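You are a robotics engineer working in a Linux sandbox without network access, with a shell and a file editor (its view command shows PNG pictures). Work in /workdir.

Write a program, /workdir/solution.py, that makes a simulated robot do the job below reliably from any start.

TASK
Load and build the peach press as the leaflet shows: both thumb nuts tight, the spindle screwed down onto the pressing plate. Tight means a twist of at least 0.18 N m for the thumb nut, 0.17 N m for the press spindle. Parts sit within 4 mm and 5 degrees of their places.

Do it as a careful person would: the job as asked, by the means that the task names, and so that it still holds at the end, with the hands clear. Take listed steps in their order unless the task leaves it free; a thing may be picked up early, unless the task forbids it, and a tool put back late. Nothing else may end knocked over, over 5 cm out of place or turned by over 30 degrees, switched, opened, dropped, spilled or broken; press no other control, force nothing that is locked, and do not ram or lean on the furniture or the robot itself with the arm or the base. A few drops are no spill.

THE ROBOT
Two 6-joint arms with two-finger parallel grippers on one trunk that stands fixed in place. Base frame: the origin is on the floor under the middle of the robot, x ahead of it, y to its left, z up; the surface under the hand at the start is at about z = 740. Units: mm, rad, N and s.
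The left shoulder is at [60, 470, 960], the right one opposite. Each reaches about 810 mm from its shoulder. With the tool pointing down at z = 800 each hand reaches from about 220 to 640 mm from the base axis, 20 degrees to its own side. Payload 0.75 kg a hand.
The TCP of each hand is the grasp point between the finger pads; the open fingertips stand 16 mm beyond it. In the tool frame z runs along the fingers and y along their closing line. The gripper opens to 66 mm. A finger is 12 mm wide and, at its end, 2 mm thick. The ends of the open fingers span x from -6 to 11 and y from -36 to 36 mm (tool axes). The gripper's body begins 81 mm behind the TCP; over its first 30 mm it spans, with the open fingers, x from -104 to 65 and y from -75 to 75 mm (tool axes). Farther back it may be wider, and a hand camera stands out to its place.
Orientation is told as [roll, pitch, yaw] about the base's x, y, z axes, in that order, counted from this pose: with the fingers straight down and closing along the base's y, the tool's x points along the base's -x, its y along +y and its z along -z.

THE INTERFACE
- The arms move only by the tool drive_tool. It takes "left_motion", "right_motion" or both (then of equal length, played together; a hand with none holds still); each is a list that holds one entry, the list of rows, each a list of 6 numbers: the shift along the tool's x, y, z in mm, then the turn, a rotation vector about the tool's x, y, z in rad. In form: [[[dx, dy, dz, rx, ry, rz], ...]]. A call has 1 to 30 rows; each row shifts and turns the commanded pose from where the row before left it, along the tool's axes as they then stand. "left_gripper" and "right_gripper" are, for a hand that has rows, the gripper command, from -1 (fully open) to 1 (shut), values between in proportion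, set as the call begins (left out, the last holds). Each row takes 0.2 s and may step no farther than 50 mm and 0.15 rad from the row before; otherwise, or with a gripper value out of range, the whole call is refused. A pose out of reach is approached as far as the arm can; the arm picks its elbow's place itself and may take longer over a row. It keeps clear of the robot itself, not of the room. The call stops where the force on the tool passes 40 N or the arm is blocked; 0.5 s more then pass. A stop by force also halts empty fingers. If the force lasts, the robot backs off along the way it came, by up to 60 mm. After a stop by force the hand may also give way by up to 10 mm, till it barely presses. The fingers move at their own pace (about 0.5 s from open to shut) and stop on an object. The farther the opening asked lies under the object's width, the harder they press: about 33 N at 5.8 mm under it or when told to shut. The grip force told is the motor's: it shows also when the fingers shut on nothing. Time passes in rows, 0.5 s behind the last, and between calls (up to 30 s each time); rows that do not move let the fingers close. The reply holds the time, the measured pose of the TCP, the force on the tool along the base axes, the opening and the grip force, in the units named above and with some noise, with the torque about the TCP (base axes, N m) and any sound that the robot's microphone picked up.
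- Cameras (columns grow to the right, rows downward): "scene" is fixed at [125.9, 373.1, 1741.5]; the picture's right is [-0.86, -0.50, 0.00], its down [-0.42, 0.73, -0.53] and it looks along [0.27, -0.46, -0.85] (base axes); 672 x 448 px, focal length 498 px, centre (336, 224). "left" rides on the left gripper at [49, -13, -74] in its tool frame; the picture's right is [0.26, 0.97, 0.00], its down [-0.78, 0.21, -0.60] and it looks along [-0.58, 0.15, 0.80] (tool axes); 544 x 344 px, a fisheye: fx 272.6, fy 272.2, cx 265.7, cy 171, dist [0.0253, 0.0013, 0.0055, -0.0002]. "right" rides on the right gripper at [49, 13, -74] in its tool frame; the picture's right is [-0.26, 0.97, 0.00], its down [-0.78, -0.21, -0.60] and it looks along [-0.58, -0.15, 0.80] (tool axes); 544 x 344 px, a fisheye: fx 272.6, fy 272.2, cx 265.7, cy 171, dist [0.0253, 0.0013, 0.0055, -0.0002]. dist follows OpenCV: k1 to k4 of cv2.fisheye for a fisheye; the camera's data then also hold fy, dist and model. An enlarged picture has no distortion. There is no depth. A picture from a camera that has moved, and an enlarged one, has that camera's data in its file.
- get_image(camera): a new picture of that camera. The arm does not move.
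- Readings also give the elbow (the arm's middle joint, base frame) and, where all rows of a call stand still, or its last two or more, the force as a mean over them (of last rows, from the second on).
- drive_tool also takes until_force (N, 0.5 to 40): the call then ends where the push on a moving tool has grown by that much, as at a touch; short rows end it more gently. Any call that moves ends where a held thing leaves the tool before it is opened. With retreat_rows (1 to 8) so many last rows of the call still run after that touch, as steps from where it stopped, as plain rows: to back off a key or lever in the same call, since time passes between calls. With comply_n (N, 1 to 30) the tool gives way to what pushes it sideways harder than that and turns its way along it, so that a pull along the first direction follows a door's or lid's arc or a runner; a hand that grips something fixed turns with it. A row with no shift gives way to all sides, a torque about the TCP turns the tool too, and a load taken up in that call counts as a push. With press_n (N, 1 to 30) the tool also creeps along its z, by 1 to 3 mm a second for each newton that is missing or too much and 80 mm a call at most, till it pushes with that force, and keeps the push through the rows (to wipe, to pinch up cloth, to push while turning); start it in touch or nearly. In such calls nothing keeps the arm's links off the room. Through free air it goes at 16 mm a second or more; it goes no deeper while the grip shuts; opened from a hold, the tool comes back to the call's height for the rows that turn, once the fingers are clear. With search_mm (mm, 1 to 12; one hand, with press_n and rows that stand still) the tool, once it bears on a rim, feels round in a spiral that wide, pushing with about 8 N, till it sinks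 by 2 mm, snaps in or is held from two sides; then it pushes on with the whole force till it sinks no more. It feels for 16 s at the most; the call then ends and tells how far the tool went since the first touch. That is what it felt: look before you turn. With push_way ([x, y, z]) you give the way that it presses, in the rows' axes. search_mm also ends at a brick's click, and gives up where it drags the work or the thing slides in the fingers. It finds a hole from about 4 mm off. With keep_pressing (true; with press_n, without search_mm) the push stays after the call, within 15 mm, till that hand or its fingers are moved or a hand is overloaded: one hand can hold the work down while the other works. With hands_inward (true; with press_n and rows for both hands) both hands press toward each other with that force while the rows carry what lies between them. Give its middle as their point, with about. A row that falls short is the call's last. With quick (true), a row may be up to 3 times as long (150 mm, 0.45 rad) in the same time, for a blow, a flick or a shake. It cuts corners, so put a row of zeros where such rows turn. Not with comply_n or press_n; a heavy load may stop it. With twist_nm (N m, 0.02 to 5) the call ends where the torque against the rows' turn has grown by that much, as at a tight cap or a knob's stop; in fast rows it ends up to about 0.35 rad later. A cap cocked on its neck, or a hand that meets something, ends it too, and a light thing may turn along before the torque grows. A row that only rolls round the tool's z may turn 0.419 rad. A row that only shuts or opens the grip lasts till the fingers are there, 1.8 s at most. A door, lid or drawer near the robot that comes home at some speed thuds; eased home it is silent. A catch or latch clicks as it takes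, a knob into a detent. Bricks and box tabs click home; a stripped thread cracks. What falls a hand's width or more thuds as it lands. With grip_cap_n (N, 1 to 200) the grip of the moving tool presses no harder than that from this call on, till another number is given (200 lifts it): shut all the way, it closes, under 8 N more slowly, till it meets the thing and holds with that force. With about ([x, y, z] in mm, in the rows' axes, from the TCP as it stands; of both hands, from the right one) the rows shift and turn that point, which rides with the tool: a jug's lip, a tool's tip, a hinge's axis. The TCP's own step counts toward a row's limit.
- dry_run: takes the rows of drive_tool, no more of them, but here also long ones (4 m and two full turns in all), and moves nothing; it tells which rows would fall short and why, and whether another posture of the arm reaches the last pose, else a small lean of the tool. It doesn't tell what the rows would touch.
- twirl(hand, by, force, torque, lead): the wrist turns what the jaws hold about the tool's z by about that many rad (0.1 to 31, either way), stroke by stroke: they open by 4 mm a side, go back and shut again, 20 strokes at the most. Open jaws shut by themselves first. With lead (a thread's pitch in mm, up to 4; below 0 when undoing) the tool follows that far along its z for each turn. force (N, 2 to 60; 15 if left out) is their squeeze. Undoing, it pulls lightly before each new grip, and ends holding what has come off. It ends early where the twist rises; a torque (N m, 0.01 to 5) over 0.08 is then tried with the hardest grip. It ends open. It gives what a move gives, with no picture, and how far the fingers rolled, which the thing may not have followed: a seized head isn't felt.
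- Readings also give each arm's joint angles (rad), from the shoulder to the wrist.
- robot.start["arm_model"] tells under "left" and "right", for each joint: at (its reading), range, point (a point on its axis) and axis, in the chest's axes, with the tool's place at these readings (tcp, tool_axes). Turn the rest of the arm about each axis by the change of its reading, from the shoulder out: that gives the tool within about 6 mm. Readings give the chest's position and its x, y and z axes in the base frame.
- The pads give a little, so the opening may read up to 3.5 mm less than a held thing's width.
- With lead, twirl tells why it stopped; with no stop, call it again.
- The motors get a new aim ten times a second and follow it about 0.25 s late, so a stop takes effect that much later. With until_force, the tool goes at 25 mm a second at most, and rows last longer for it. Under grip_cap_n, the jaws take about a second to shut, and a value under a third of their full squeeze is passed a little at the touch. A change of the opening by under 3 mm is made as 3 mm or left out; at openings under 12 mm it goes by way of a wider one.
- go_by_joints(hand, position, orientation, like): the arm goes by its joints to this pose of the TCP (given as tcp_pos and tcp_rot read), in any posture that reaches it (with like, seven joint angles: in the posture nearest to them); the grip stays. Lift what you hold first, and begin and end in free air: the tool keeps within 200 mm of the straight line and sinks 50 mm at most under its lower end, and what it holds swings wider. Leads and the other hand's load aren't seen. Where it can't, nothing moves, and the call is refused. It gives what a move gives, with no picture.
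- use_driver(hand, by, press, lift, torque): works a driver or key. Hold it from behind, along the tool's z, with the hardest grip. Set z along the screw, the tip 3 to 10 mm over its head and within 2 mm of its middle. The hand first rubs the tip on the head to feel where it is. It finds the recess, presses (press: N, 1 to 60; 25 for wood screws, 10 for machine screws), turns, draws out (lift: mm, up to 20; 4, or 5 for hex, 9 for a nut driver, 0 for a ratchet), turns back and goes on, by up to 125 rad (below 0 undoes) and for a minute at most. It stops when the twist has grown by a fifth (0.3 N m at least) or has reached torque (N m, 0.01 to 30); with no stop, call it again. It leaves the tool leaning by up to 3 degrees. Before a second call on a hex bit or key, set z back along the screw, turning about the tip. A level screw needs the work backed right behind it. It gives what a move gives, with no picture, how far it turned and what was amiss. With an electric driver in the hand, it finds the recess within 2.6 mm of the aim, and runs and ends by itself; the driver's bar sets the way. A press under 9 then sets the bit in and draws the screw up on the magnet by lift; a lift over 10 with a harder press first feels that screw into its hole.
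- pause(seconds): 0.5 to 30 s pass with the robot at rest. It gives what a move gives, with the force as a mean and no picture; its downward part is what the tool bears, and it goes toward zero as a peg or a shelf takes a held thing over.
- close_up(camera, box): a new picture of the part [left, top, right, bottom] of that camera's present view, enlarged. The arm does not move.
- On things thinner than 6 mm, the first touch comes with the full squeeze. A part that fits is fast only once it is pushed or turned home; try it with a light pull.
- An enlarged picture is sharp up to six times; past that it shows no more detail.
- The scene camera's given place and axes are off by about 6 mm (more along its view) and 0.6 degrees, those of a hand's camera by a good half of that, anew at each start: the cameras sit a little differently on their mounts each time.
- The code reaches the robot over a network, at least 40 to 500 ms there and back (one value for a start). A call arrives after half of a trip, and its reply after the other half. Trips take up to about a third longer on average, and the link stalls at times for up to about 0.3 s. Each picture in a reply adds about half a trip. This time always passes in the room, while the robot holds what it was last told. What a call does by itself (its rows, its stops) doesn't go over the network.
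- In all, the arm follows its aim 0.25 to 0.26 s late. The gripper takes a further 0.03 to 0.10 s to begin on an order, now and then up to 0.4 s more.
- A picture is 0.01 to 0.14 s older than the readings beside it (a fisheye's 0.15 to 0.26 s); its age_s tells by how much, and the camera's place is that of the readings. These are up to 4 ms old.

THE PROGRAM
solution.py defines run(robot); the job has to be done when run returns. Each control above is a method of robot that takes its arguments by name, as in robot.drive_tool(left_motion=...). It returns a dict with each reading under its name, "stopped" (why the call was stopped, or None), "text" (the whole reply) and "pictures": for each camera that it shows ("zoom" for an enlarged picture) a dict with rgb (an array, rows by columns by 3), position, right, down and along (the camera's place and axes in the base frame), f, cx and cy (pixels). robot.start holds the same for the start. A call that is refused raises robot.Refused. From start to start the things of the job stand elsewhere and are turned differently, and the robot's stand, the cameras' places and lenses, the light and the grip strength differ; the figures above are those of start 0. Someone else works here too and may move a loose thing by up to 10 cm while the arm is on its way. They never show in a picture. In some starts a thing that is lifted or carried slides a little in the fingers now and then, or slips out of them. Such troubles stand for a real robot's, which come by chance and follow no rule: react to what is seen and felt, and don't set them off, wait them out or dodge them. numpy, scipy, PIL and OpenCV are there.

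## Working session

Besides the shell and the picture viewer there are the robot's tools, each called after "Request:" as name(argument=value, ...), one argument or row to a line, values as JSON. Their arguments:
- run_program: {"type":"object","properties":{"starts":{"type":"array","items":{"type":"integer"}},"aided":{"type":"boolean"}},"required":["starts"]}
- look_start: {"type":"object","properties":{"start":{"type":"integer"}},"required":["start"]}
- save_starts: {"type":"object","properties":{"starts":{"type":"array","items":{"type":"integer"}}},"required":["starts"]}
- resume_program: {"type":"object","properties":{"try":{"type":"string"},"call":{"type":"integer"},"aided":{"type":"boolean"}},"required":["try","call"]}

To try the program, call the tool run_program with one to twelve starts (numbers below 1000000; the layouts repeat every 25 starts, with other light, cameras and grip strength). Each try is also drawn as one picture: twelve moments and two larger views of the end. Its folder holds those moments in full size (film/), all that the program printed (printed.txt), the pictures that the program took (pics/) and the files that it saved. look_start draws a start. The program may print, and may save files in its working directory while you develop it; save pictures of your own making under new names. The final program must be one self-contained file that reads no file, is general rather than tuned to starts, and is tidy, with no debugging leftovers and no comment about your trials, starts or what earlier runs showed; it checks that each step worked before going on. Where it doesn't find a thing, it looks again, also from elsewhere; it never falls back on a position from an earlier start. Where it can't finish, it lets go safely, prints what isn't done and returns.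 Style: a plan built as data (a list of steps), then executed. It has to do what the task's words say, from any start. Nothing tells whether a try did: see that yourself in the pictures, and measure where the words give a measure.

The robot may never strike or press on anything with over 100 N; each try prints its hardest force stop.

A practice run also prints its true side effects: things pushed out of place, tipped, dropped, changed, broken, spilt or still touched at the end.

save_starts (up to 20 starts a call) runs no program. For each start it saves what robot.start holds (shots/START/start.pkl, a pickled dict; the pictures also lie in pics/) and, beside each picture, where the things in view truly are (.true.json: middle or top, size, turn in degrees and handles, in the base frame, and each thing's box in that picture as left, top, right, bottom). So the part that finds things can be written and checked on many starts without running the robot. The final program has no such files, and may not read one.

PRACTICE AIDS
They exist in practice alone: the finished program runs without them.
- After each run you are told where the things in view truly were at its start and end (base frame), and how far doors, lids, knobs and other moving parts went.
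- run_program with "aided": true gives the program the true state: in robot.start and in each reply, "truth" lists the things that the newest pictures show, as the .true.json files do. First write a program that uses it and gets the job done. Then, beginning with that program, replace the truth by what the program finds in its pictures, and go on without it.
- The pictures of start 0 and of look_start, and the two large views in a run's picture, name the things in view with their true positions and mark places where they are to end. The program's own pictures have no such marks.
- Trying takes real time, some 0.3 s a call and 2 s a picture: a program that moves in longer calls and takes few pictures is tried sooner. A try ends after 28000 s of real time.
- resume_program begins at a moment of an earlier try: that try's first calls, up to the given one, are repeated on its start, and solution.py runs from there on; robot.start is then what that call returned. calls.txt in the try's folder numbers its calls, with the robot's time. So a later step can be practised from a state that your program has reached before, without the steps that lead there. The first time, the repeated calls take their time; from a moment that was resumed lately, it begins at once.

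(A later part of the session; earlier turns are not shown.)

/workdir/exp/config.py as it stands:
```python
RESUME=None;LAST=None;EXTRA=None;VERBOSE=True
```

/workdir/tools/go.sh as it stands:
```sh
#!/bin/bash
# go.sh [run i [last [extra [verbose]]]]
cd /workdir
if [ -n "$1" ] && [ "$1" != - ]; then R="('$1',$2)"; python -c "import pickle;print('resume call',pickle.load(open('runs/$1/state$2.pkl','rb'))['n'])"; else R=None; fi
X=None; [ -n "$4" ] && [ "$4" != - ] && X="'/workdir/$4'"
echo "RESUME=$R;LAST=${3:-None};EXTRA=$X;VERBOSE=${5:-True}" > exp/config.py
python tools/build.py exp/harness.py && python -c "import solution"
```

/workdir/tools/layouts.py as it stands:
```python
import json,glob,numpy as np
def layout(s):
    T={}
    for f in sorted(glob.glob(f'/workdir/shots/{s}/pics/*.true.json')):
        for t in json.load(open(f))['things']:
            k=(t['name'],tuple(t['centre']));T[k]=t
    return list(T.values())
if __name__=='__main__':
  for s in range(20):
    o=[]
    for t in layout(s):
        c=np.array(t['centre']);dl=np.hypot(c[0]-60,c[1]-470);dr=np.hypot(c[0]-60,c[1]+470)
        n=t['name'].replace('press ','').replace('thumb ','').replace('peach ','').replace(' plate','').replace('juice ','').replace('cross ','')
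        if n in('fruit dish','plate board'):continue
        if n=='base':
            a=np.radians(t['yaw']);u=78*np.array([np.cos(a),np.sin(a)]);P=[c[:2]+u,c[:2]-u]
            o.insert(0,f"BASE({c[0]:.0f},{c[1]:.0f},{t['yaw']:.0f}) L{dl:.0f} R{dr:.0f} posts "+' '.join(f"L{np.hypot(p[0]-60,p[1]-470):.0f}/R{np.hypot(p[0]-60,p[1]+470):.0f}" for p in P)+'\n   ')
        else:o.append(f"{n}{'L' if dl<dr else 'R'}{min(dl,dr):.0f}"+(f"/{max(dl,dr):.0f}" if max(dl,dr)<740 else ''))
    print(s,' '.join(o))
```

```bash
cd /workdir && sed -n 1,330p src/h_builder.py
```

```text
# ---------------------------------------------------------------- handling the parts

HOVER = 22.0
GRAZE = 1.5


@dataclass
class Seat:
    """Where a part belongs on the press base."""
    thing: Thing
    z: float
    x: float = 0.0
    centred_on: tuple = ()
    entry: float = 0.0      # how far above the seat the part can first touch something
    leeway: float = 2.2     # how far aside it may end up


class Hands:
    """Picks things up and puts them down."""

    def __init__(self, arms, room, scout):
        self.arms, self.room, self.scout = arms, room, scout

    def costs(self, thing, pose, opening, rise, graze=0.0):
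        """The cost of working at a thing in a pose, by arm, turn of the thing and grip."""
        tools = pose @ likenesses(thing.shape)[:, None] @ GRIPS[thing.shape].tools
        return np.array([work_costs(self.room, arm, [thing], tools, opening, rise, graze) for arm in self.arms])

    def pick_costs(self, thing):
        grips = GRIPS[thing.shape]
        return self.costs(thing, thing.pose, grips.opening, 25, GRAZE) + grips.costs

    def put_costs(self, thing, goal, entry):
        return self.costs(thing, goal, GRIPS[thing.shape].release, entry + HOVER).min(1)

    def recheck(self, arm, thing):
        """Looks at a thing from where the arm is and corrects its pose; tells whether it is still there."""
        view, shape = arm.look(extent(thing, 16)), thing.shape
        seen = refit(view, shape, thing.pose, doubt(shape, 3), doubt(shape, 9, max(shape.wobble, 0.1)),
                     self.room.others(thing))
        if seen.near_merit > 0.5:
            thing.pose, thing.seen_from = seen.pose, view.eye
            self.room.bed(thing)
        return seen.near_merit > 0.5

    def free_spots(self, thing, keep_clear):
        """Poses in which a thing could lie on the table well clear of all else, the nearest first."""
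        shape = thing.shape
        rest = min(shape.rests, key=lambda pose: pose[2, 3])
        headings = np.arange(0, shape.symmetry or 2 * np.pi * (lean(rest) > 0.1) + 0.1, 30 * DEG)
        x, y, yaw = grid(np.arange(self.room.front + 30, 680, 35), np.arange(self.room.right + 80, 560, 35), headings)
        poses = shift(x, y, TABLE) @ turn('z', yaw) @ rest
        points = carry(poses, shape.creases[::len(shape.creases) // 30, 0])
        gaps = np.minimum(points[..., 0] - self.room.front, points[..., 1] - self.room.right - 40).min(1)
        for other in self.room.others(thing) + list(keep_clear):
            near = length(poses[:, :3, 3] - other.middle) < other.shape.radius + 2 * shape.radius + 40
            gaps[near] = np.minimum(gaps[near], other.distance(points[near]).min(1))
        poses = poses[gaps > 28]
        return poses[np.argsort(length(poses[:, :3, 3] - thing.middle))]

    def best_spot(self, thing, later_costs, keep_clear):
        """The free spot to which a thing can be taken, and from which it can be taken on, at the least cost."""
        grips, first_costs = GRIPS[thing.shape], self.pick_costs(thing).min(1)
        spots = self.free_spots(thing, keep_clear)
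        spots, later = spots[::len(spots) // 250 + 1], later_costs + grips.costs

        def total(put, take):
            return (first_costs + put).min((-1, -2)) + (later + take).min((-1, -2))

        rough = np.full((len(spots), *first_costs.shape), np.inf)
        for side, arm in enumerate(self.arms):
            ways = np.isfinite(first_costs[side]) | (later[side] < later.min() + 1.5)
            if ways.any():
                tools = spots[:, None, None] @ likenesses(thing.shape)[::1 if thing.shape.symmetry else 2, None] @ grips.tools[ways]
                rough[:, side, ways] = reach_costs(arm, tools, 25).min(1)
        detours = length(spots[:, :3, 3] - thing.middle) / 250
        choices = []
        for index in np.argsort(total(rough, rough) + detours)[:10]:
            put = self.put_costs(thing, shift(z=grips.drop) @ spots[index], 0)
            take = self.costs(thing, spots[index], grips.opening, 25).min(1)
            choices.append((total(put, take) + detours[index], spots[index], put))
        return min(choices, key=lambda choice: choice[0], default=(np.inf, None, None))

    def set_aside(self, thing, later_costs=None, keep_clear=()):
        """Moves a thing to a free spot on the table; tells whether it got there."""
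        grips = GRIPS[thing.shape]
        if later_costs is None:
            later_costs = np.zeros((len(self.arms), len(grips.tools)))
        cost, spot, put_costs = self.best_spot(thing, later_costs, keep_clear)
        if not np.isfinite(cost):
            return self.uncover(thing, keep_clear)
        arm = self.pick(thing, put_costs)
        if arm is None:
            return False
        self.put_down(arm, spot)
        return True

    def put_down(self, arm, spot):
        thing = arm.held
        goal = self.hover(arm, spot, 0)
        thing.pose = arm.tool() @ arm.in_hand
        self.measure_load(arm, arm.look(extent(thing, 10)))
        self.lower(arm, aligned(goal, thing.pose, thing.shape), 0, exact=False)
        self.let_go(arm, GRIPS[thing.shape].release)
        if not self.recheck(arm, thing):
            self.scout.search(thing)

    def free(self, arm):
        """Lays what an arm holds on the nearest spot that will do, and opens the hand."""
        if arm.held:
            arm.held.pose = arm.tool() @ arm.in_hand
            spots = self.free_spots(arm.held, ())[:200:2]
            self.put_down(arm, min(spots, key=lambda spot: self.hold_costs(arm, spot, 0).min()))
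        arm.grip(OPEN)

    def uncover(self, thing, keep_clear):
        """Sets aside the neighbour that keeps the fingers from a thing."""
        neighbours = [other for other in self.room.others(thing) if other.shape in GRIPS]
        for other in sorted(neighbours, key=lambda other: other.distance(thing.middle))[:3]:
            pose, other.pose = other.pose, None
            freed = np.isfinite(self.pick_costs(thing)).any()
            other.pose = pose
            if freed and np.isfinite(self.pick_costs(other)).any() and not np.isfinite(self.pick_costs(thing)).any():
                self.set_aside(other, keep_clear=[*keep_clear, Thing('', Shape([Round((70, 0), (70, 30))]), on_table(thing.pose))])
                return False
        return self.rake(thing)

    def rakes(self, thing):
        """The ways to drag a thing by one of its holes toward a shoulder, as (cost, arm, tool pose, pull)."""
        points = carry(thing.pose, thing.shape.creases[::4, 0])
        for arm, hole, aside, far in product(self.arms, HOLES.get(thing.shape, ()), (0, 0.4, -0.4), (75, 45)):
            hole = carry(thing.pose, hole[None])[0]
            azimuth = heading(hole - arm.shoulder) + aside
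            pulls = shift(*carry(turn('z', azimuth), spots(np.linspace(0, -far, 4), [0], 0)).T)
            tools = shift(*hole) @ pointing(azimuth, np.arange(20, 50, 7) * DEG) @ shift(-8, 0, -16)
            costs = work_costs(self.room, arm, [thing], pulls[:, None] @ tools, 0, 0).max(0)
            gaps = np.array([other.distance(carry(pulls, points)).min(1) for other in self.room.others(thing)])
            pushed = (gaps[:, 1:].min(1) < np.minimum(gaps[:, 0] - 2, 3)).sum()
            yield costs.min() + abs(aside) + 100 / far + 8 * pushed, arm, tools[costs.argmin()], pulls[-1]

    def rake(self, thing):
        """Drags a thing that can't be gripped where it lies, with the shut fingertips in one of its holes."""
        cost, arm, tool, pull = min(self.rakes(thing), key=lambda way: way[0], default=[np.inf] * 4)
        if not np.isfinite(cost):
            raise Trouble(f'the {thing.name} is out of reach')
        self.room.make_way(arm)
        self.room.travel(arm, arm.solve(tool @ shift(z=-STAND_OFF)))
        expected = thing.pose
        if self.recheck(arm, thing):
            tool = shift(*thing.middle - carry(expected, thing.shape.middle[None])[0]) @ tool
            arm.grip(0)
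            arm.straight(shift(z=10) @ tool, 8)
            arm.settle(shift(z=4) @ tool, across=1.2, upright=2, tries=6)
            sag = arm.sag.copy()
            for goal in (shift(z=-12) @ tool, shift(z=-12) @ pull @ tool, shift(z=30) @ pull @ tool):
                arm.straight(goal, 7)
                arm.sag = sag.copy()
            arm.grip(OPEN)
            thing.pose = pull @ thing.pose
        self.scout.search(thing, lost=False)
        return False

    def pick(self, thing, later_costs):
        """Takes hold of a thing with the arm and grip that suit what comes later; gives the arm, or None."""
        grips = GRIPS[thing.shape]
        costs = self.pick_costs(thing) + later_costs[:, None]
        side, turned, way = np.unravel_index(costs.argmin(), costs.shape)
        arm, grip = self.arms[side], likenesses(thing.shape)[turned] @ grips.tools[way]
        self.room.make_way(arm)
        self.room.travel(arm, arm.solve(thing.pose @ grip @ shift(z=-STAND_OFF)))
        arm.grip(OPEN)
        expected = thing.pose
        if not self.recheck(arm, thing):
            self.scout.search(thing)
            return None
        tool = aligned(thing.pose, expected, thing.shape) @ grip
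        change = step_of(invert(expected @ grip) @ tool)
        if (length(change[:3]) > 10 or length(change[3:]) > 0.12
                or not np.isfinite(work_costs(self.room, arm, [thing], tool[None], grips.opening, 25, GRAZE)[0])):
            return None
        arm.grip(grips.opening)
        arm.straight(tool @ shift(z=-22), 10)
        arm.settle(tool @ shift(z=-20), across=0.8, upright=2.5, spin=2 * DEG, tries=5)
        arm.settle(tool @ shift(z=-9), across=1.0, upright=2.0, spin=2 * DEG, tries=4)
        arm.settle(tool, across=0.7, upright=0.7, spin=2 * DEG, tries=6)
        if length(arm.tool()[:3, 3] - tool[:3, 3]) < 2.5:
            arm.grip(0, grips.squeeze)
            if -5 < arm.opening - grips.width < 4:
                arm.held, arm.in_hand = thing, invert(arm.tool()) @ thing.pose
                arm.straight(shift(z=25) @ arm.tool(), 8)
                return arm
        print(f'{thing.name}: no hold, trying again')
        self.let_go(arm, grips.opening)
        return None

    def let_go(self, arm, opening):
        if arm.held:
            arm.drop()
        arm.grip(opening)
        arm.straight(arm.tool() @ shift(z=-STAND_OFF), 8)
        arm.grip(OPEN)

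    def hold_costs(self, arm, goal, entry):
        """The cost of putting what the arm holds at a goal, for each of its turns."""
        grips = GRIPS[arm.held.shape]
        tools = shift(z=grips.drop) @ goal @ likenesses(arm.held.shape) @ invert(arm.in_hand)
        return work_costs(self.room, arm, [arm.held], tools, grips.release, entry + HOVER, graze=6)

    def hover(self, arm, goal, entry):
        """Brings what the arm holds over a goal, turned as suits the arm."""
        costs = self.hold_costs(arm, goal, entry)
        if not np.isfinite(costs.min()):
            raise Trouble(f'the {arm.held.name} cannot be put down there as it is held')
        goal = goal @ likenesses(arm.held.shape)[costs.argmin()]
        self.room.travel(arm, arm.solve(shift(z=entry + HOVER) @ goal @ invert(arm.in_hand)))
        return goal

    def measure_load(self, arm, view):
        """Finds how the held thing lies in the fingers."""
        thing = arm.held
        if arm.opening < GRIPS[thing.shape].width - 8:
            raise Slipped(f'the {arm.drop().name} is gone from the fingers')
        seen = refit(view, thing.shape, view.tool @ arm.in_hand, [1.5] * 3 + [0.035] * 3, [5] * 3 + [0.15] * 3)
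        if seen.near_merit > 0.4:
            arm.in_hand = invert(view.tool) @ seen.pose
        thing.pose = view.tool @ arm.in_hand

    def lower(self, arm, goal, entry, exact=True):
        """Lowers the held thing to where it can be let go; gives by how much it stays above that."""
        drop, slack = GRIPS[arm.held.shape].drop, 1 if exact else 4
        spin = 0.35 * DEG if arm.held.shape.symmetry and exact else 5 * DEG
        first = max(entry + 2.5, drop + 4)
        arm.straight(shift(z=first + 5) @ goal @ invert(arm.in_hand), 8)
        arm.settle(shift(z=first) @ goal, arm.in_hand, across=0.55 * slack, spin=spin, tries=12)
        for height in np.linspace(first, drop, int((first - drop) / 6) + 2)[1:]:
            for _ in range(2):
                arm.settle(shift(z=height) @ goal, arm.in_hand, 0.9 * slack, 0.8 if height == drop else 2, 2 * spin, tries=3)
                reached = (invert(goal) @ arm.tool() @ arm.in_hand)[2, 3]
                if reached < height + (1.5 if height == drop else 3):
                    break
            else:
                break
        return reached - drop


class Press:
    """The press as it grows: each seated part becomes a piece of the base's shape."""

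    def __init__(self, base, room):
        self.base, self.room, self.seated = base, room, {}

    def goal(self, seat):
        middle = np.mean([self.seated[thing][:2, 3] for thing in seat.centred_on] or [[seat.x, 0]], 0)
        return self.base.pose @ shift(*middle, seat.z)

    def measure(self, view, others):
        """Corrects the press's pose from a view; tells whether the view shows it."""
        for spread in ([2, 2, 1.2, 0.006, 0.006, 0.015], [9, 9, 2, 0.01, 0.01, 0.08]):
            seen = fit(view, self.base.shape, on_table(self.base.pose), spread, others)
            if seen.edges > 0.45:
                self.base.pose = seen.pose
                return True
        return False

    def add(self, thing):
        self.seated[thing] = invert(self.base.pose) @ thing.pose
        self.room.things.remove(thing)
        self.reshape()

    def remove(self, thing):
        thing.pose = self.base.pose @ self.seated.pop(thing)
        self.room.things.append(thing)
        self.reshape()

    def reshape(self):
        self.base.shape = Shape(BASE.solids + [Placed(thing.shape, pose) for thing, pose in self.seated.items()],
                                paints=BASE.paints, symmetry=BASE.symmetry)


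# ---------------------------------------------------------------- bringing the base within reach

PULL_HEIGHT = 50.0
TRAILS = np.array([170.0, 250.0, 400.0])    # a pulled base swings round behind its post like a trailer this long


def pulled(pose, post, targets, trail, stages=9):
    """The poses that the base goes through while a post is pulled straight to each target."""
    start = carry(pose, np.array([[post, 0, 0]]))[0, :2]
    ways = (targets - start)[:, None] * np.linspace(0, 1, stages)[:, None]
    yaw = heading(pose[:3, 0])
    aside = wrap(yaw + np.pi * (post < 0) - heading(ways[:, -1:]))
    yaws = yaw - aside + 2 * np.arctan(np.tan(aside / 2) * np.exp(-length(ways) / trail))
    return shift(*np.moveaxis(start + ways, -1, 0), TABLE) @ turn('z', yaws) @ shift(-post)


class Hauler:
    """Pulls the base by a post to where the arms can work on it."""

    def __init__(self, hands, base):
        self.hands, self.room, self.arms, self.base = hands, hands.room, hands.arms, base

    def awkwardness(self, poses):
        """How badly the base would stand: the nuts and spindle need an upright hand, the parts an arm on their side."""
        shoulders = np.array([arm.shoulder[:2] for arm in self.arms])
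        screws = carry(poses, spots((*POSTS, 0), [0], 0))[..., None, :2]
        far = length(screws - shoulders)
        cost = (np.maximum(far.min(-1) - 515, 0) / 32) ** 2 + 30 * np.maximum(far.min(-1) - 560, 0).clip(0, 100) ** 0.5
        cost = cost.sum(-1)
        for thing in self.room.others():
            if thing.shape in GRIPS:
                fetch, screwed = length(thing.middle[:2] - shoulders), thing.shape is NUT
                put = far[..., :2, :].max(-2) + 110 if screwed else far[..., 2, :]
                direct = (np.maximum(np.maximum(put, fetch * (fetch > 690)) - 610, 0) / 110) ** 2 + 9 * (put > 675) + 9 * (fetch > 720)
                cost = cost + np.minimum(direct.min(-1), 2.5)
        corners = carry(poses, spots((-100, 100), (-65, 65), 0))
        return cost + np.maximum(self.room.front + 12 - corners[..., 0].min(-1), 0)

    def in_the_way(self, thing, poses):
        """Whether the base would come too close to a thing on each of these ways."""
        points = carry(thing.pose, thing.shape.creases[::len(thing.shape.creases) // 40, 0])

        def gap(frames):
            local = np.abs(carry(invert(frames), points[points[:, 2] < TABLE + 160]))
            return corner_distance(local[..., 0] - 100, local[..., 1] - 65).min(-1)

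        needed = np.minimum(gap(self.base.pose) - 2 + 25 * np.linspace(0, 1, poses.shape[-3]), 14)
        return (gap(poses) < needed).any((0, -1))

    def pulls(self):
```

```bash
cd /workdir && sed -n 331,520p src/h_builder.py; cat src/i_job.py
```

```text
        """All pulls as (cost, post, target, things in the way), the cheapest first."""
        targets = np.array(grid(np.arange(180, 640, 18.0), np.arange(-380, 380, 18.0))).T
        options = []
        for post in POSTS:
            poses = np.array([pulled(self.base.pose, post, targets, trail) for trail in TRAILS])
            ends = self.awkwardness(poses[:, :, -1])
            costs = (ends.max(0) + ends[1]) / 2 + length(poses[1, :, -1, :3, 3] - self.base.pose[:3, 3]) / 200
            costs += np.abs(wrap(heading(poses[0, :, -1, :3, 0]) - heading(poses[2, :, -1, :3, 0]))) * 2
            chosen = np.flatnonzero(costs < self.awkwardness(self.base.pose))
            hit = {thing: self.in_the_way(thing, poses[:, chosen]) for thing in self.room.others(self.base)}
            for number, index in enumerate(chosen):
                things = [thing for thing in hit if hit[thing][number]]
                if all(thing.shape in GRIPS for thing in things):
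                    options.append((costs[index] + 1.5 * len(things), post, targets[index], things))
        return sorted(options, key=lambda option: option[0])

    def grip_for(self, post, target, left_out):
        """The arm and the tool pose that can hold the post all along the pull, with a finger behind it; or None."""
        start = self.base.pose
        way = unit(target - carry(start, np.array([[post, 0, 0]]))[0, :2])
        stages = pulled(start, post, target[None] + 10 * way, TRAILS[1], 4)[0]
        places = carry(stages, np.array([[post, 0, PULL_HEIGHT - 8]]))[:, 0]
        turns = pointing(*grid(np.arange(0, 360, 10) * DEG, np.array([34, 42, 52]) * DEG, [0, np.pi])) @ shift(-2, 0, -2)
        square = np.abs(turns[:, :2, 1] @ way)
        costs = np.tile(np.where(square > 0.78, 40 * (1 - square), np.inf), (len(self.arms), 1))
        for self.base.pose, place in zip(stages, places):
            for side, arm in enumerate(self.arms):
                open_ways = np.isfinite(costs[side])
                costs[side, open_ways] += work_costs(self.room, arm, left_out, shift(*place) @ turns[open_ways], 44, 0)
        self.base.pose = start
        side, best = np.unravel_index(costs.argmin(), costs.shape)
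        return (self.arms[side], turns[best]) if np.isfinite(costs.min()) else None

    def next_pull(self):
        """The best pull that an arm can make, or None if the base stands well enough."""
        now = self.awkwardness(self.base.pose)
        for cost, post, target, things in self.pulls()[:150:3]:
            grip = cost < now - 1.5 and self.grip_for(post, target, things)
            if grip:
                return post, target, things, *grip
        return None

    def pull(self, post, target, arm, wrist):
        def holding():
            return shift(*carry(self.base.pose, np.array([[post, 0, PULL_HEIGHT]]))[0]) @ wrist

        self.room.make_way(arm)
        self.room.travel(arm, arm.solve(holding() @ shift(z=-STAND_OFF)))
        expected = holding()
        if not self.find_base(arm, 3) or length(holding()[:3, 3] - expected[:3, 3]) > 8:
            return
        arm.grip(44)
        arm.straight(holding() @ shift(z=-15), 10)
        arm.settle(holding(), across=1.5, upright=2.5, spin=3 * DEG, tries=5)
        arm.grip(0)
        if 11 < arm.opening < 19:
            start, sag = arm.tool(), arm.sag.copy()
            origin = reached = carry(self.base.pose, np.array([[post, 0, 0]]))[0, :2]
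            for lead in (10, 14, 18, 22, 26, 30):
                if (target - reached) @ unit(target - origin) < 3 or arm.opening < 11:
                    break
                arm.straight(shift(*target - origin + lead * unit(target - reached)) @ start, 9)
                arm.sag, reached = sag.copy(), origin + (arm.tool() - start)[:2, 3]
            arm.relax()
            self.base.pose = pulled(self.base.pose, post, reached[None], TRAILS[1])[0, -1]
        self.hands.let_go(arm, 44)
        self.hands.scout.search(self.base, lost=False)

    def find_base(self, arm, across):
        seen = fit(arm.look(extent(self.base, 10)), self.base.shape, self.base.pose, doubt(self.base.shape, across))
        if seen.edges > 0.5:
            self.base.pose = on_table(seen.pose)
        else:
            self.hands.scout.search(self.base)
        return seen.edges > 0.5


# ---------------------------------------------------------------- threads

ROLLS = np.linspace(-2.8, 2.8, 41)


@dataclass
class Thread:
    pitch: float
    grasp: float    # the height of the grasp point over the foot of the turned thing
    home: float     # the height of that foot over the table when it has run down
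    twist: float    # the torque that counts as tight


class Screwing:
    """Turns a nut or the spindle down its thread, stroke by stroke, with the hand upright over it."""

    def __init__(self, hands, press, thing, thread):
        self.hands, self.room, self.press, self.thing, self.thread = hands, hands.room, press, thing, thread
        self.opening = min(GRIPS[thing.shape].width + 14, OPEN)
        cost, self.arm, self.first, self.last = min(map(self.stroke_of, hands.arms), key=lambda way: way[0])
        if not np.isfinite(cost):
            raise OutOfReach(f'no arm can turn the {thing.name} where the press stands')

    def posture(self, arm, roll, above=0.0):
        joints = arm.solve(shift(*self.thing.pose[:3, 3] + [0, 0, self.thread.grasp + above]) @ DOWN)
        return np.where(np.arange(6) == 5, np.asarray(roll)[..., None], joints)

    def stroke_of(self, arm):
        """The longest stroke that an arm has room for: its cost, the arm, and the rolls at its ends."""
        postures = self.posture(arm, ROLLS)
        free = self.room.clearance(arm, postures, self.opening, [self.thing, self.press.base]) > 10
        runs = np.split(np.arange(len(ROLLS)), np.flatnonzero(np.diff(free)) + 1)
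        run = max(runs, key=lambda run: free[run].sum())
        cost = reach_costs(arm, arm.tool(self.posture(arm, 0.0)), 0) + (20 / len(run) if free[run[0]] else np.inf)
        return cost, arm, ROLLS[run[0]], ROLLS[run[-1]]

    def left_to_go(self):
        return (invert(self.press.base.pose) @ self.thing.pose)[2, 3] - self.thread.home

    def measure(self, view, across):
        """Corrects the pose of the turned thing from a view; tells whether the view shows it."""
        level = shift(*self.thing.pose[:3, 3]) @ turn('z', heading(self.thing.pose[:3, 0]))
        seen = fit(view, self.thing.shape, level, [across, across, 2.5, 0.02, 0.02, 0], [self.press.base])
        if seen.near_merit > 0.45:
            self.thing.pose = seen.pose
        return seen.near_merit > 0.45

    def centre(self, roll, above=0.0):
        self.arm.settle(self.arm.tool(self.posture(self.arm, roll, above)), across=0.9, upright=1.2, spin=0.2, tries=5)

    def stroke(self):
        """Runs the thing down with a light grip; tells whether it met its seat."""
        arm, start = self.arm, self.arm.joints[5]
        arm.straight(shift(z=-1) @ arm.tool())
        feed = self.thread.pitch * (self.last - start) / (2 * np.pi)
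        seated = not arm.roll(self.last - start, feed, 0.4 if self.left_to_go() > 1.5 * feed + 1 else 0.14, twist_nm=0.12)
        arm.grip(self.opening)
        self.thing.pose = shift(z=-self.thread.pitch * (arm.joints[5] - start) / (2 * np.pi)) @ self.thing.pose
        return seated

    def wind_back(self):
        """Rolls the open hand back for the next stroke, with the fingertips kept over the bar."""
        arm = self.arm
        if not arm.aim_known:
            arm.take_aim()
        if (invert(self.thing.pose) @ arm.tool())[2, 3] < self.thread.grasp - 1.5:
            self.centre(arm.joints[5], 1)
        arm.roll(self.first - arm.aim[5])

    def tighten(self):
        """Turns on in small steps with the hardest grip; gives the torque that the thing withstood."""
        arm = self.arm
        arm.roll(0.1)
        friction = np.mean([arm.twist() for _ in range(4) if arm.roll(0.01)])
        arm.grip(0)
        twists = [0.0]
        while len(twists) < 25 and np.mean(twists[-2:]) < self.thread.twist + 0.1 and arm.roll(0.015):
            twists.append(arm.twist() - friction)
        arm.grip(self.opening)
        return np.convolve(twists, [0.5, 0.5]).max()

    def run(self):
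        """Gives the torque that was reached; it breaks off where the press is not seen in its place."""
        arm, thing, twists = self.arm, self.thing, [0.0]
        self.room.make_way(arm)
        self.room.travel(arm, self.posture(arm, self.first, STAND_OFF - 15))
        arm.grip(OPEN)
        view, on_base = arm.look(extent(thing, 45)), invert(self.press.base.pose) @ thing.pose
        if not self.press.measure(view, [thing]):
            return 0.0
        thing.pose = self.press.base.pose @ on_base
        if not self.measure(view, 3):
            return 0.0
        self.centre(self.first, 20)
        arm.straight(arm.tool(self.posture(arm, self.first, 2)), 8)
        for _ in range(int(12 * 5.6 / (self.last - self.first))):
            self.centre(self.first)
            arm.grip(0, 8)
            seated = arm.opening > GRIPS[thing.shape].width - 8 and self.stroke()
            if arm.opening < self.opening - 3:
                break
            self.wind_back()
            if not self.measure(arm.look(extent(thing, 13)), 1):
                break
            if seated:
                self.centre(self.first)
                twists.append(self.tighten())
                if twists[-1] > self.thread.twist + 0.05 or len(twists) > 4:
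                    break
                self.wind_back()
        self.hands.let_go(arm, self.opening)
        return max(twists)

# ---------------------------------------------------------------- the job

MOST_MISHAPS = 12


class Job:
    def __init__(self, robot):
        self.arms = [Arm(robot, side) for side in SHOULDERS]
        self.room = Room(self.arms, [Thing(name, shape) for name, shape in THINGS])
        self.named = {thing.name: thing for thing in self.room.things}
        self.base = self.named['press base']
        self.scout, self.press = Scout(self.arms, self.room, self.base), Press(self.base, self.room)
        self.hands = Hands(self.arms, self.room, self.scout)
        self.mishaps = 0

    def look_around(self):
        """Calibrates the arms on the press base and finds everything on the table."""
        for arm in self.arms:
            self.room.park(arm)
        views, stations = [], list(SURVEYS)
        while not self.scout.find(self.base, views, spread=[12, 12, 12, 0.05, 0.05, 0.08]):
            if not stations:
                raise Trouble('the press base is nowhere to be seen')
            views += self.scout.survey(stations.pop(0))
        for arm in self.arms:
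            self.scout.calibrate(arm)
        while [thing for thing in self.room.things if thing.pose is None and not self.scout.find(thing, views)]:
            if not stations:
                raise Trouble('not found: ' + ', '.join(thing.name for thing in self.room.things if thing.pose is None))
            views += self.scout.survey(stations.pop(0))
        for thing in self.room.things:
            self.room.bed(thing)
        self.scout.find_table_edges(views)
        self.room.floor = TABLE

    def place_base(self):
        """Pulls the base to where the arms can work on it, after clearing its way."""
        hauler = Hauler(self.hands, self.base)
        for _ in range(10):
            pull = hauler.next_pull()
            if pull is None:
                return
            post, target, things, arm, wrist = pull
            if things:
                way = [Thing('', BASE, pose) for trail in TRAILS for pose in pulled(self.base.pose, post, target[None], trail)[0]]
                self.careful(things[0], self.hands.set_aside, things[0], keep_clear=way)
            else:
                self.careful(self.base, hauler.pull, post, target, arm, wrist)

    def careful(self, thing, action, *details, **options):
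        """Carries out an action with a thing; after a mishap it frees the hands, looks again and gives False."""
        try:
            return action(*details, **options)
        except Trouble as trouble:
            print(f'{thing.name}: {trouble}')
            self.mishaps += 1
            if self.mishaps > MOST_MISHAPS or isinstance(trouble, Stuck):
                raise
            try:
                for arm in self.arms:
                    self.hands.free(arm)
            except Slipped as slip:
                print(f'{thing.name}: {slip}')
            if isinstance(trouble, OutOfReach):
                self.place_base()
            else:
                self.scout.search(thing)
            return False

    def bring_over(self, arm, seat):
        """Holds the part over its seat and measures both; gives the goal."""
        thing = arm.held
        goal = self.hands.hover(arm, self.press.goal(seat), seat.entry)
        for _ in range(4):
            thing.pose = arm.tool() @ arm.in_hand
            view = arm.look(np.vstack([extent(thing, 8), carry(goal, around(75, 0))]))
            self.hands.measure_load(arm, view)
            if not self.press.measure(view, [thing]):
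                self.scout.search(self.base)
                self.room.make_way(arm)
                goal = self.hands.hover(arm, self.press.goal(seat), seat.entry)
                continue
            goal = aligned(self.press.goal(seat), thing.pose, thing.shape)
            above = shift(z=seat.entry + HOVER) @ goal
            error = step_of(invert(above) @ thing.pose)
            if length(error[:2]) < 5 and length(error[3:]) < 4 * DEG:
                return goal
            arm.straight(above @ invert(arm.in_hand), 8)
        raise Trouble(f'the {thing.name} could not be lined up with its place')

    def is_seated(self, arm, seat):
        thing = seat.thing
        view = arm.look(np.vstack([extent(thing, 8), carry(self.press.goal(seat), around(70, 0))]))
        self.press.measure(view, [thing])
        goal = aligned(self.press.goal(seat), thing.pose, thing.shape)
        seen = refit(view, thing.shape, goal, [2, 2, 1.5, 0.025, 0.025, 0.02], [6, 6, 6, 0.2, 0.2, 0.1], [self.base])
        if seen.near_merit < 0.45:
            self.scout.search(thing)
            return False
        thing.pose, thing.seen_from = seen.pose, view.eye
        height, sight = (invert(goal) @ seen.pose)[2, 3], unit(thing.middle - view.eye)
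        if -6 < height < 3:
            thing.pose = shift(*sight * np.clip(-height / min(sight[2], -0.1), -6, 4)) @ seen.pose
            error = step_of(invert(goal) @ thing.pose)
            if length(error[:2]) < seat.leeway and length(error[3:]) < 3.5 * DEG:
                return True
        print(f'{thing.name}: it does not sit well, taking it up again')
        seat.leeway = min(seat.leeway + 0.5, 3.2)
        return False

    def try_seat(self, seat):
        thing, grips = seat.thing, GRIPS[seat.thing.shape]
        put_costs = self.hands.put_costs(thing, shift(z=grips.drop) @ self.press.goal(seat), seat.entry)
        if not np.isfinite(put_costs).any():
            raise OutOfReach('its place is out of reach')
        if not np.isfinite(self.hands.pick_costs(thing).min(1) + put_costs).any():
            self.hands.set_aside(thing, put_costs)
            return False
        arm = self.hands.pick(thing, put_costs)
        if arm is None:
            return False
        for aside in np.vstack([np.zeros((2, 3)), around(1.2, 0, 4)]):
            goal = self.bring_over(arm, seat)
            if self.hands.lower(arm, shift(*aside) @ goal, seat.entry) < 2:
                break
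            print(f'{thing.name}: it does not go down, trying again')
            arm.straight(shift(z=seat.entry + HOVER) @ goal @ invert(arm.in_hand), 8)
        else:
            raise Trouble(f'the {thing.name} does not go into its place')
        self.hands.let_go(arm, grips.release)
        return self.is_seated(arm, seat)

    def seat_part(self, name, z, x=0.0, centred_on=(), entry=0.0):
        thing = self.named[name]
        seat = Seat(thing, z, x, [self.named[other] for other in centred_on], entry)
        if not any(self.careful(thing, self.try_seat, seat) for _ in range(12)):
            raise Trouble(f'the {name} could not be put in its place')
        self.press.add(thing)

    def try_screwing(self, thing, thread):
        """Screws a seated part down; tells whether it got tight."""
        self.press.remove(thing)
        try:
            screwing = Screwing(self.hands, self.press, thing, thread)
            twist = screwing.run()
        finally:
            self.press.add(thing)
        if twist < thread.twist:
            raise Trouble(f'the {thing.name} is not tight yet')
        if screwing.left_to_go() > 3.5:
            raise Stuck(f'the {thing.name} is stuck {screwing.left_to_go():.0f} mm over its seat')
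        print(f'{thing.name}: tight at {twist:.2f} N m')
        return True

    def screw_part(self, name, thread, **seat):
        thing = self.named[name]
        self.seat_part(name, **seat)
        for _ in range(5):
            if self.careful(self.base, self.try_screwing, thing, thread):
                return
            if not self.is_on_thread(thing):
                self.press.remove(thing)
                self.scout.search(thing)
                self.seat_part(name, **seat)
        raise Trouble(f'the {name} does not get tight')

    def is_on_thread(self, thing):
        pose = self.base.pose @ self.press.seated[thing]
        views = (self.scout.look_down_on(arm, pose[:3, 3], 0, 40) for arm in self.scout.nearest_first(pose[:3, 3]))
        view = next(filter(None, views), None)
        return not view or fit(view, thing.shape, pose, [3, 3, 4, 0.02, 0.02, 0]).near_merit > 0.4

    def stand_clear(self):
        for arm in self.arms:
            self.hands.free(arm)
            self.room.park(arm)


THINGS = [('press base', BASE), ('leaflet', LEAFLET), ('cross bar', BAR), ('first peach ring', RING),
          ('second peach ring', RING), ('press spindle', SPINDLE), ('juice pan', PAN), ('drain plate', DRAIN),
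          ('divider plate', DIVIDER), ('pressing plate', PRESSER), ('plate board', BOARD), ('fruit dish', DISH),
          ('first thumb nut', NUT), ('second thumb nut', NUT), ('press sleeve', SLEEVE), ('spindle rest', REST)]

PAN_FLOOR, BAR_TOP = RECESS_FLOOR + 4, POST_TOP + 16
NUT_THREAD = Thread(pitch=1.25, grasp=20, home=BAR_TOP, twist=0.18)
SPINDLE_THREAD = Thread(pitch=1.7, grasp=73, home=PAN_FLOOR + 84, twist=0.17)
PLAN = [
    ('look over the table', Job.look_around, {}),
    ('bring the base within reach', Job.place_base, {}),
    ('juice pan into the base', Job.seat_part, dict(name='juice pan', z=RECESS_FLOOR, entry=5)),
    ('drain plate onto the pin', Job.seat_part,
     dict(name='drain plate', z=PAN_FLOOR, centred_on=['juice pan'], entry=7)),
    ('first peach ring', Job.seat_part, dict(name='first peach ring', z=PAN_FLOOR + 8, centred_on=['drain plate'])),
    ('divider plate', Job.seat_part, dict(name='divider plate', z=PAN_FLOOR + 24, centred_on=['drain plate'])),
    ('second peach ring', Job.seat_part, dict(name='second peach ring', z=PAN_FLOOR + 29, centred_on=['drain plate'])),
    ('sleeve over the stack', Job.seat_part,
     dict(name='press sleeve', z=PAN_FLOOR, centred_on=['drain plate', 'divider plate'], entry=45)),
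    ('pressing plate into the sleeve', Job.seat_part,
     dict(name='pressing plate', z=PAN_FLOOR + 45, centred_on=['press sleeve'], entry=21)),
    ('cross bar onto the studs', Job.seat_part, dict(name='cross bar', z=POST_TOP, entry=STUD_TOP - POST_TOP)),
    ('first thumb nut, tight', Job.screw_part,
     dict(name='first thumb nut', z=STUD_TOP - 4.5, x=POST_X, entry=4.5, thread=NUT_THREAD)),
    ('second thumb nut, tight', Job.screw_part,
     dict(name='second thumb nut', z=STUD_TOP - 4.5, x=-POST_X, entry=4.5, thread=NUT_THREAD)),
    ('spindle down onto the pressing plate, tight', Job.screw_part,
     dict(name='press spindle', z=BAR_TOP - 21, centred_on=['cross bar'], entry=21, thread=SPINDLE_THREAD)),
    ('hands clear', Job.stand_clear, {}),
]


def run(robot):
    job = Job(robot)
    for number, (title, action, details) in enumerate(PLAN):
        try:
            action(job, **details)
        except (Trouble, robot.Refused) as trouble:
            print(f'Stopped: {trouble}. Not done: ' + '; '.join(step[0] for step in PLAN[number:]))
            with suppress(Trouble, robot.Refused):
                job.stand_clear()
            return
```

```bash
cd /workdir && tools/go.sh - - None - True && cat exp/harness.py | head -90 && python tools/plan_all.py 1 2>&1 | tail -5
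```

```text
# ---- development harness
import pickle,os,time,traceback,sys
np.set_printoptions(precision=1,suppress=True,linewidth=200)
exec(open('/workdir/exp/config.py').read())
class Spy:
    def __init__(s,r,n0=0): s.r=r;s.n=n0;s.start=r.start;s.Refused=r.Refused;s.truth=[];s.t=0;s.last=None
    def __getattr__(s,k):
        f=getattr(s.r,k)
        def g(**a):
            s.n+=1;r=f(**a);s.t=r.get('t',s.t);s.last=r
            sd=next((x for x in('left','right') if x+'_motion' in a or a.get('hand')==x),None)
            if sd and sd+'_tcp_pos' in r:
                fr=sys._getframe(1);nm=[]
                while fr and len(nm)<5:
                    if fr.f_code.co_name not in('drive','<genexpr>') and fr.f_code.co_name not in nm:nm.append(fr.f_code.co_name)
                    fr=fr.f_back
                with open('trace.txt','a') as ff:builtins.print(s.n,f'{s.t:.0f}',sd[0],'<'.join(nm[:3]),len(a[sd+'_motion'][0]) if sd+'_motion' in a else 'J',np.round(r[sd+'_tcp_pos'],1).tolist(),np.round(np.array(r[sd+'_joint angles'])[[0,1,3,4,5,6]],2).tolist(),'F',np.round(r[sd+'_ft_force']).astype(int).tolist(),'o',r[sd+'_opening'],'STOP' if r.get('stopped') else '',file=ff)
            if k=='close_up':
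                t=r.get('truth');s.truth=(t['things'] if isinstance(t,dict) else t) or []
            if r.get('stopped') or any('out of reach' in x for x in r) or k in('twirl',) or 'sound' in r['text'].lower() or 'heard' in r['text'].lower():
                log('!!',k,[l for l in r['text'].split('\n') if not l.startswith(('left_','right_','chest','t:','left joints','right joints'))])
            return r
        return g
SPY=None;T0=time.time();JOB=None;FITS=[]
import builtins
def log(*a):
    with open('log.txt','a') as f:builtins.print(f'[{SPY.n} {SPY.t:.0f}s {time.time()-T0:.0f}]',*a,file=f)
def print(*a):log('>>',*a)
def shape_name(sh): return next((k for k,v in globals().items() if v is sh and k.isupper()),'PRESS')
_fit=fit
def fit(view,shape,guess,spread,others=()):
    r=_fit(view,shape,guess,spread,others);who=sys._getframe(1).f_code.co_name
    who=sys._getframe(2).f_code.co_name if who=='refit' else who
    if who in('find','<listcomp>','calibrate'):return r
    n=shape_name(shape);d=step_of(invert(guess)@r.pose);m=carry(r.pose,shape.middle[None])[0]
    tr=min(SPY.truth,key=lambda t:length(np.array(t['centre'])-m),default=None)
    log(f'  {who} {n} e{r.edges:.2f} p{r.paint:.2f} s{r.share:.2f} moved',d[:3],d[3:]/DEG,('truth '+str(m-tr['centre'])) if tr and length(m-tr['centre'])<30 else '')
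    if not hasattr(view,'im'):view.im=view.rgb.copy();view.n=SPY.n
    k=Sketch(view,shape,r.pose,others)
    for u,w in k.pixels(r.pose,k.edges[:,0]):
        if abs(u)<2000 and abs(w)<2000:cv2.circle(view.im,(int(u*16),int(w*16)),14,(0,255,255) if n in('PRESS','BASE') else (255,0,255),-1,cv2.LINE_AA,4)
    cv2.imwrite(f'ov{view.n:04d}.jpg',view.im[...,::-1])
    FITS.append(dict(n=SPY.n,who=who,name=n,guess=guess,spread=spread,pose=r.pose,cam=view.pose,tool=view.tool,side=view.arm.side,opening=view.opening,f=view.focal,c=view.centre,mount=view.arm.mount,colour=view.arm.table_colour,png=cv2.imencode('.png',view.rgb)[1],others=[(shape_name(o.shape),o.pose) for o in others],seated={t.name:p for t,p in JOB.press.seated.items()}))
    return r
_settle=Arm.settle
def settle(self,goal,riding=np.eye(4),*a,**k):
    n=SPY.n;ok=_settle(self,goal,riding,*a,**k);now=self.tool()@riding
    if VERBOSE:log('    settle',ok,SPY.n-n,now[:3,3]-goal[:3,3],step_of(now@invert(goal))[3:]/DEG,'F',self.force)
    return ok
Arm.settle=settle
_survey=Scout.survey;VIEWS=[]
def survey(self,st):
    v=_survey(self,st);VIEWS.extend(dict(side=x.arm.side,joints=x.joints,f=x.focal,c=x.centre,png=cv2.imencode('.png',x.rgb)[1]) for x in v);return v
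Scout.survey=survey
_grip=Arm.grip
def grip(self,opening,*a,**k):
    _grip(self,opening,*a,**k)
    if opening==0:log('  grip',self.side,self.opening,SPY.last[self.side+'_grasp_force'],'tilt',round((np.pi-lean(self.tool()))/DEG),'q',np.round(self.joints,2).tolist())
Arm.grip=grip
_look=Arm.look
def look(self,*a):
    n=SPY.n;v=_look(self,*a)
    if JOB.press.seated:watch('look')
    return v
Arm.look=look
_straight=Arm.straight
def straight(self,goal,*a,**k):
    ok=_straight(self,goal,*a,**k)
    if sys._getframe(1).f_code.co_name=='pull':log('    pull',ok,self.tool()[:3,3],goal[:3,3],'F',self.force,self.opening)
    return ok
Arm.straight=straight
WATCH=globals().get('WATCH',False);KNOWN={}
def watch(tag,pic=False):
    if pic:
        t=SPY.get_image(camera='scene').get('truth');t=(t['things'] if isinstance(t,dict) else t) or []
    else:t=SPY.truth
    out=[]
    for x in t:
        if x['name'] in('leaflet','thumb nut','press spindle') or length(np.array(x['centre'][:2])-JOB.base.pose[:2,3])>12:continue
        k=x['name'].split()[-2 if 'plate' in x['name'] else -1]+(str(int(x['centre'][2]>783)) if 'ring' in x['name'] else '');v=(*map(int,x['centre']),int(x['yaw']),x['tilt'])
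        if KNOWN.get(k)!=v:out.append(f'{k}{v}'.replace(' ',''))
        KNOWN[k]=v
    if out:log('  ~',tag,*out)
_stroke=Screwing.stroke
def stroke(self):
    watch('before',WATCH);t=_stroke(self);log('  stroke',t,'left',round(self.left_to_go(),1),self.arm.force);watch('after',WATCH);return t
Screwing.stroke=stroke
_tighten=Screwing.tighten
def tighten(self):
    n=SPY.n;TW.clear();t=_tighten(self);log('  tighten',round(t,2),SPY.n-n,'left',round(self.left_to_go(),1),' '.join(f'{100*a:.0f}/{100*(b-TW[0][1]):.0f}' for a,b in TW));return t
1: base [546. -41.] awk 810.8 | pull r ->[333. -82.] ['cross bar', 'juice pan'] awk 3.6 (6s)
```

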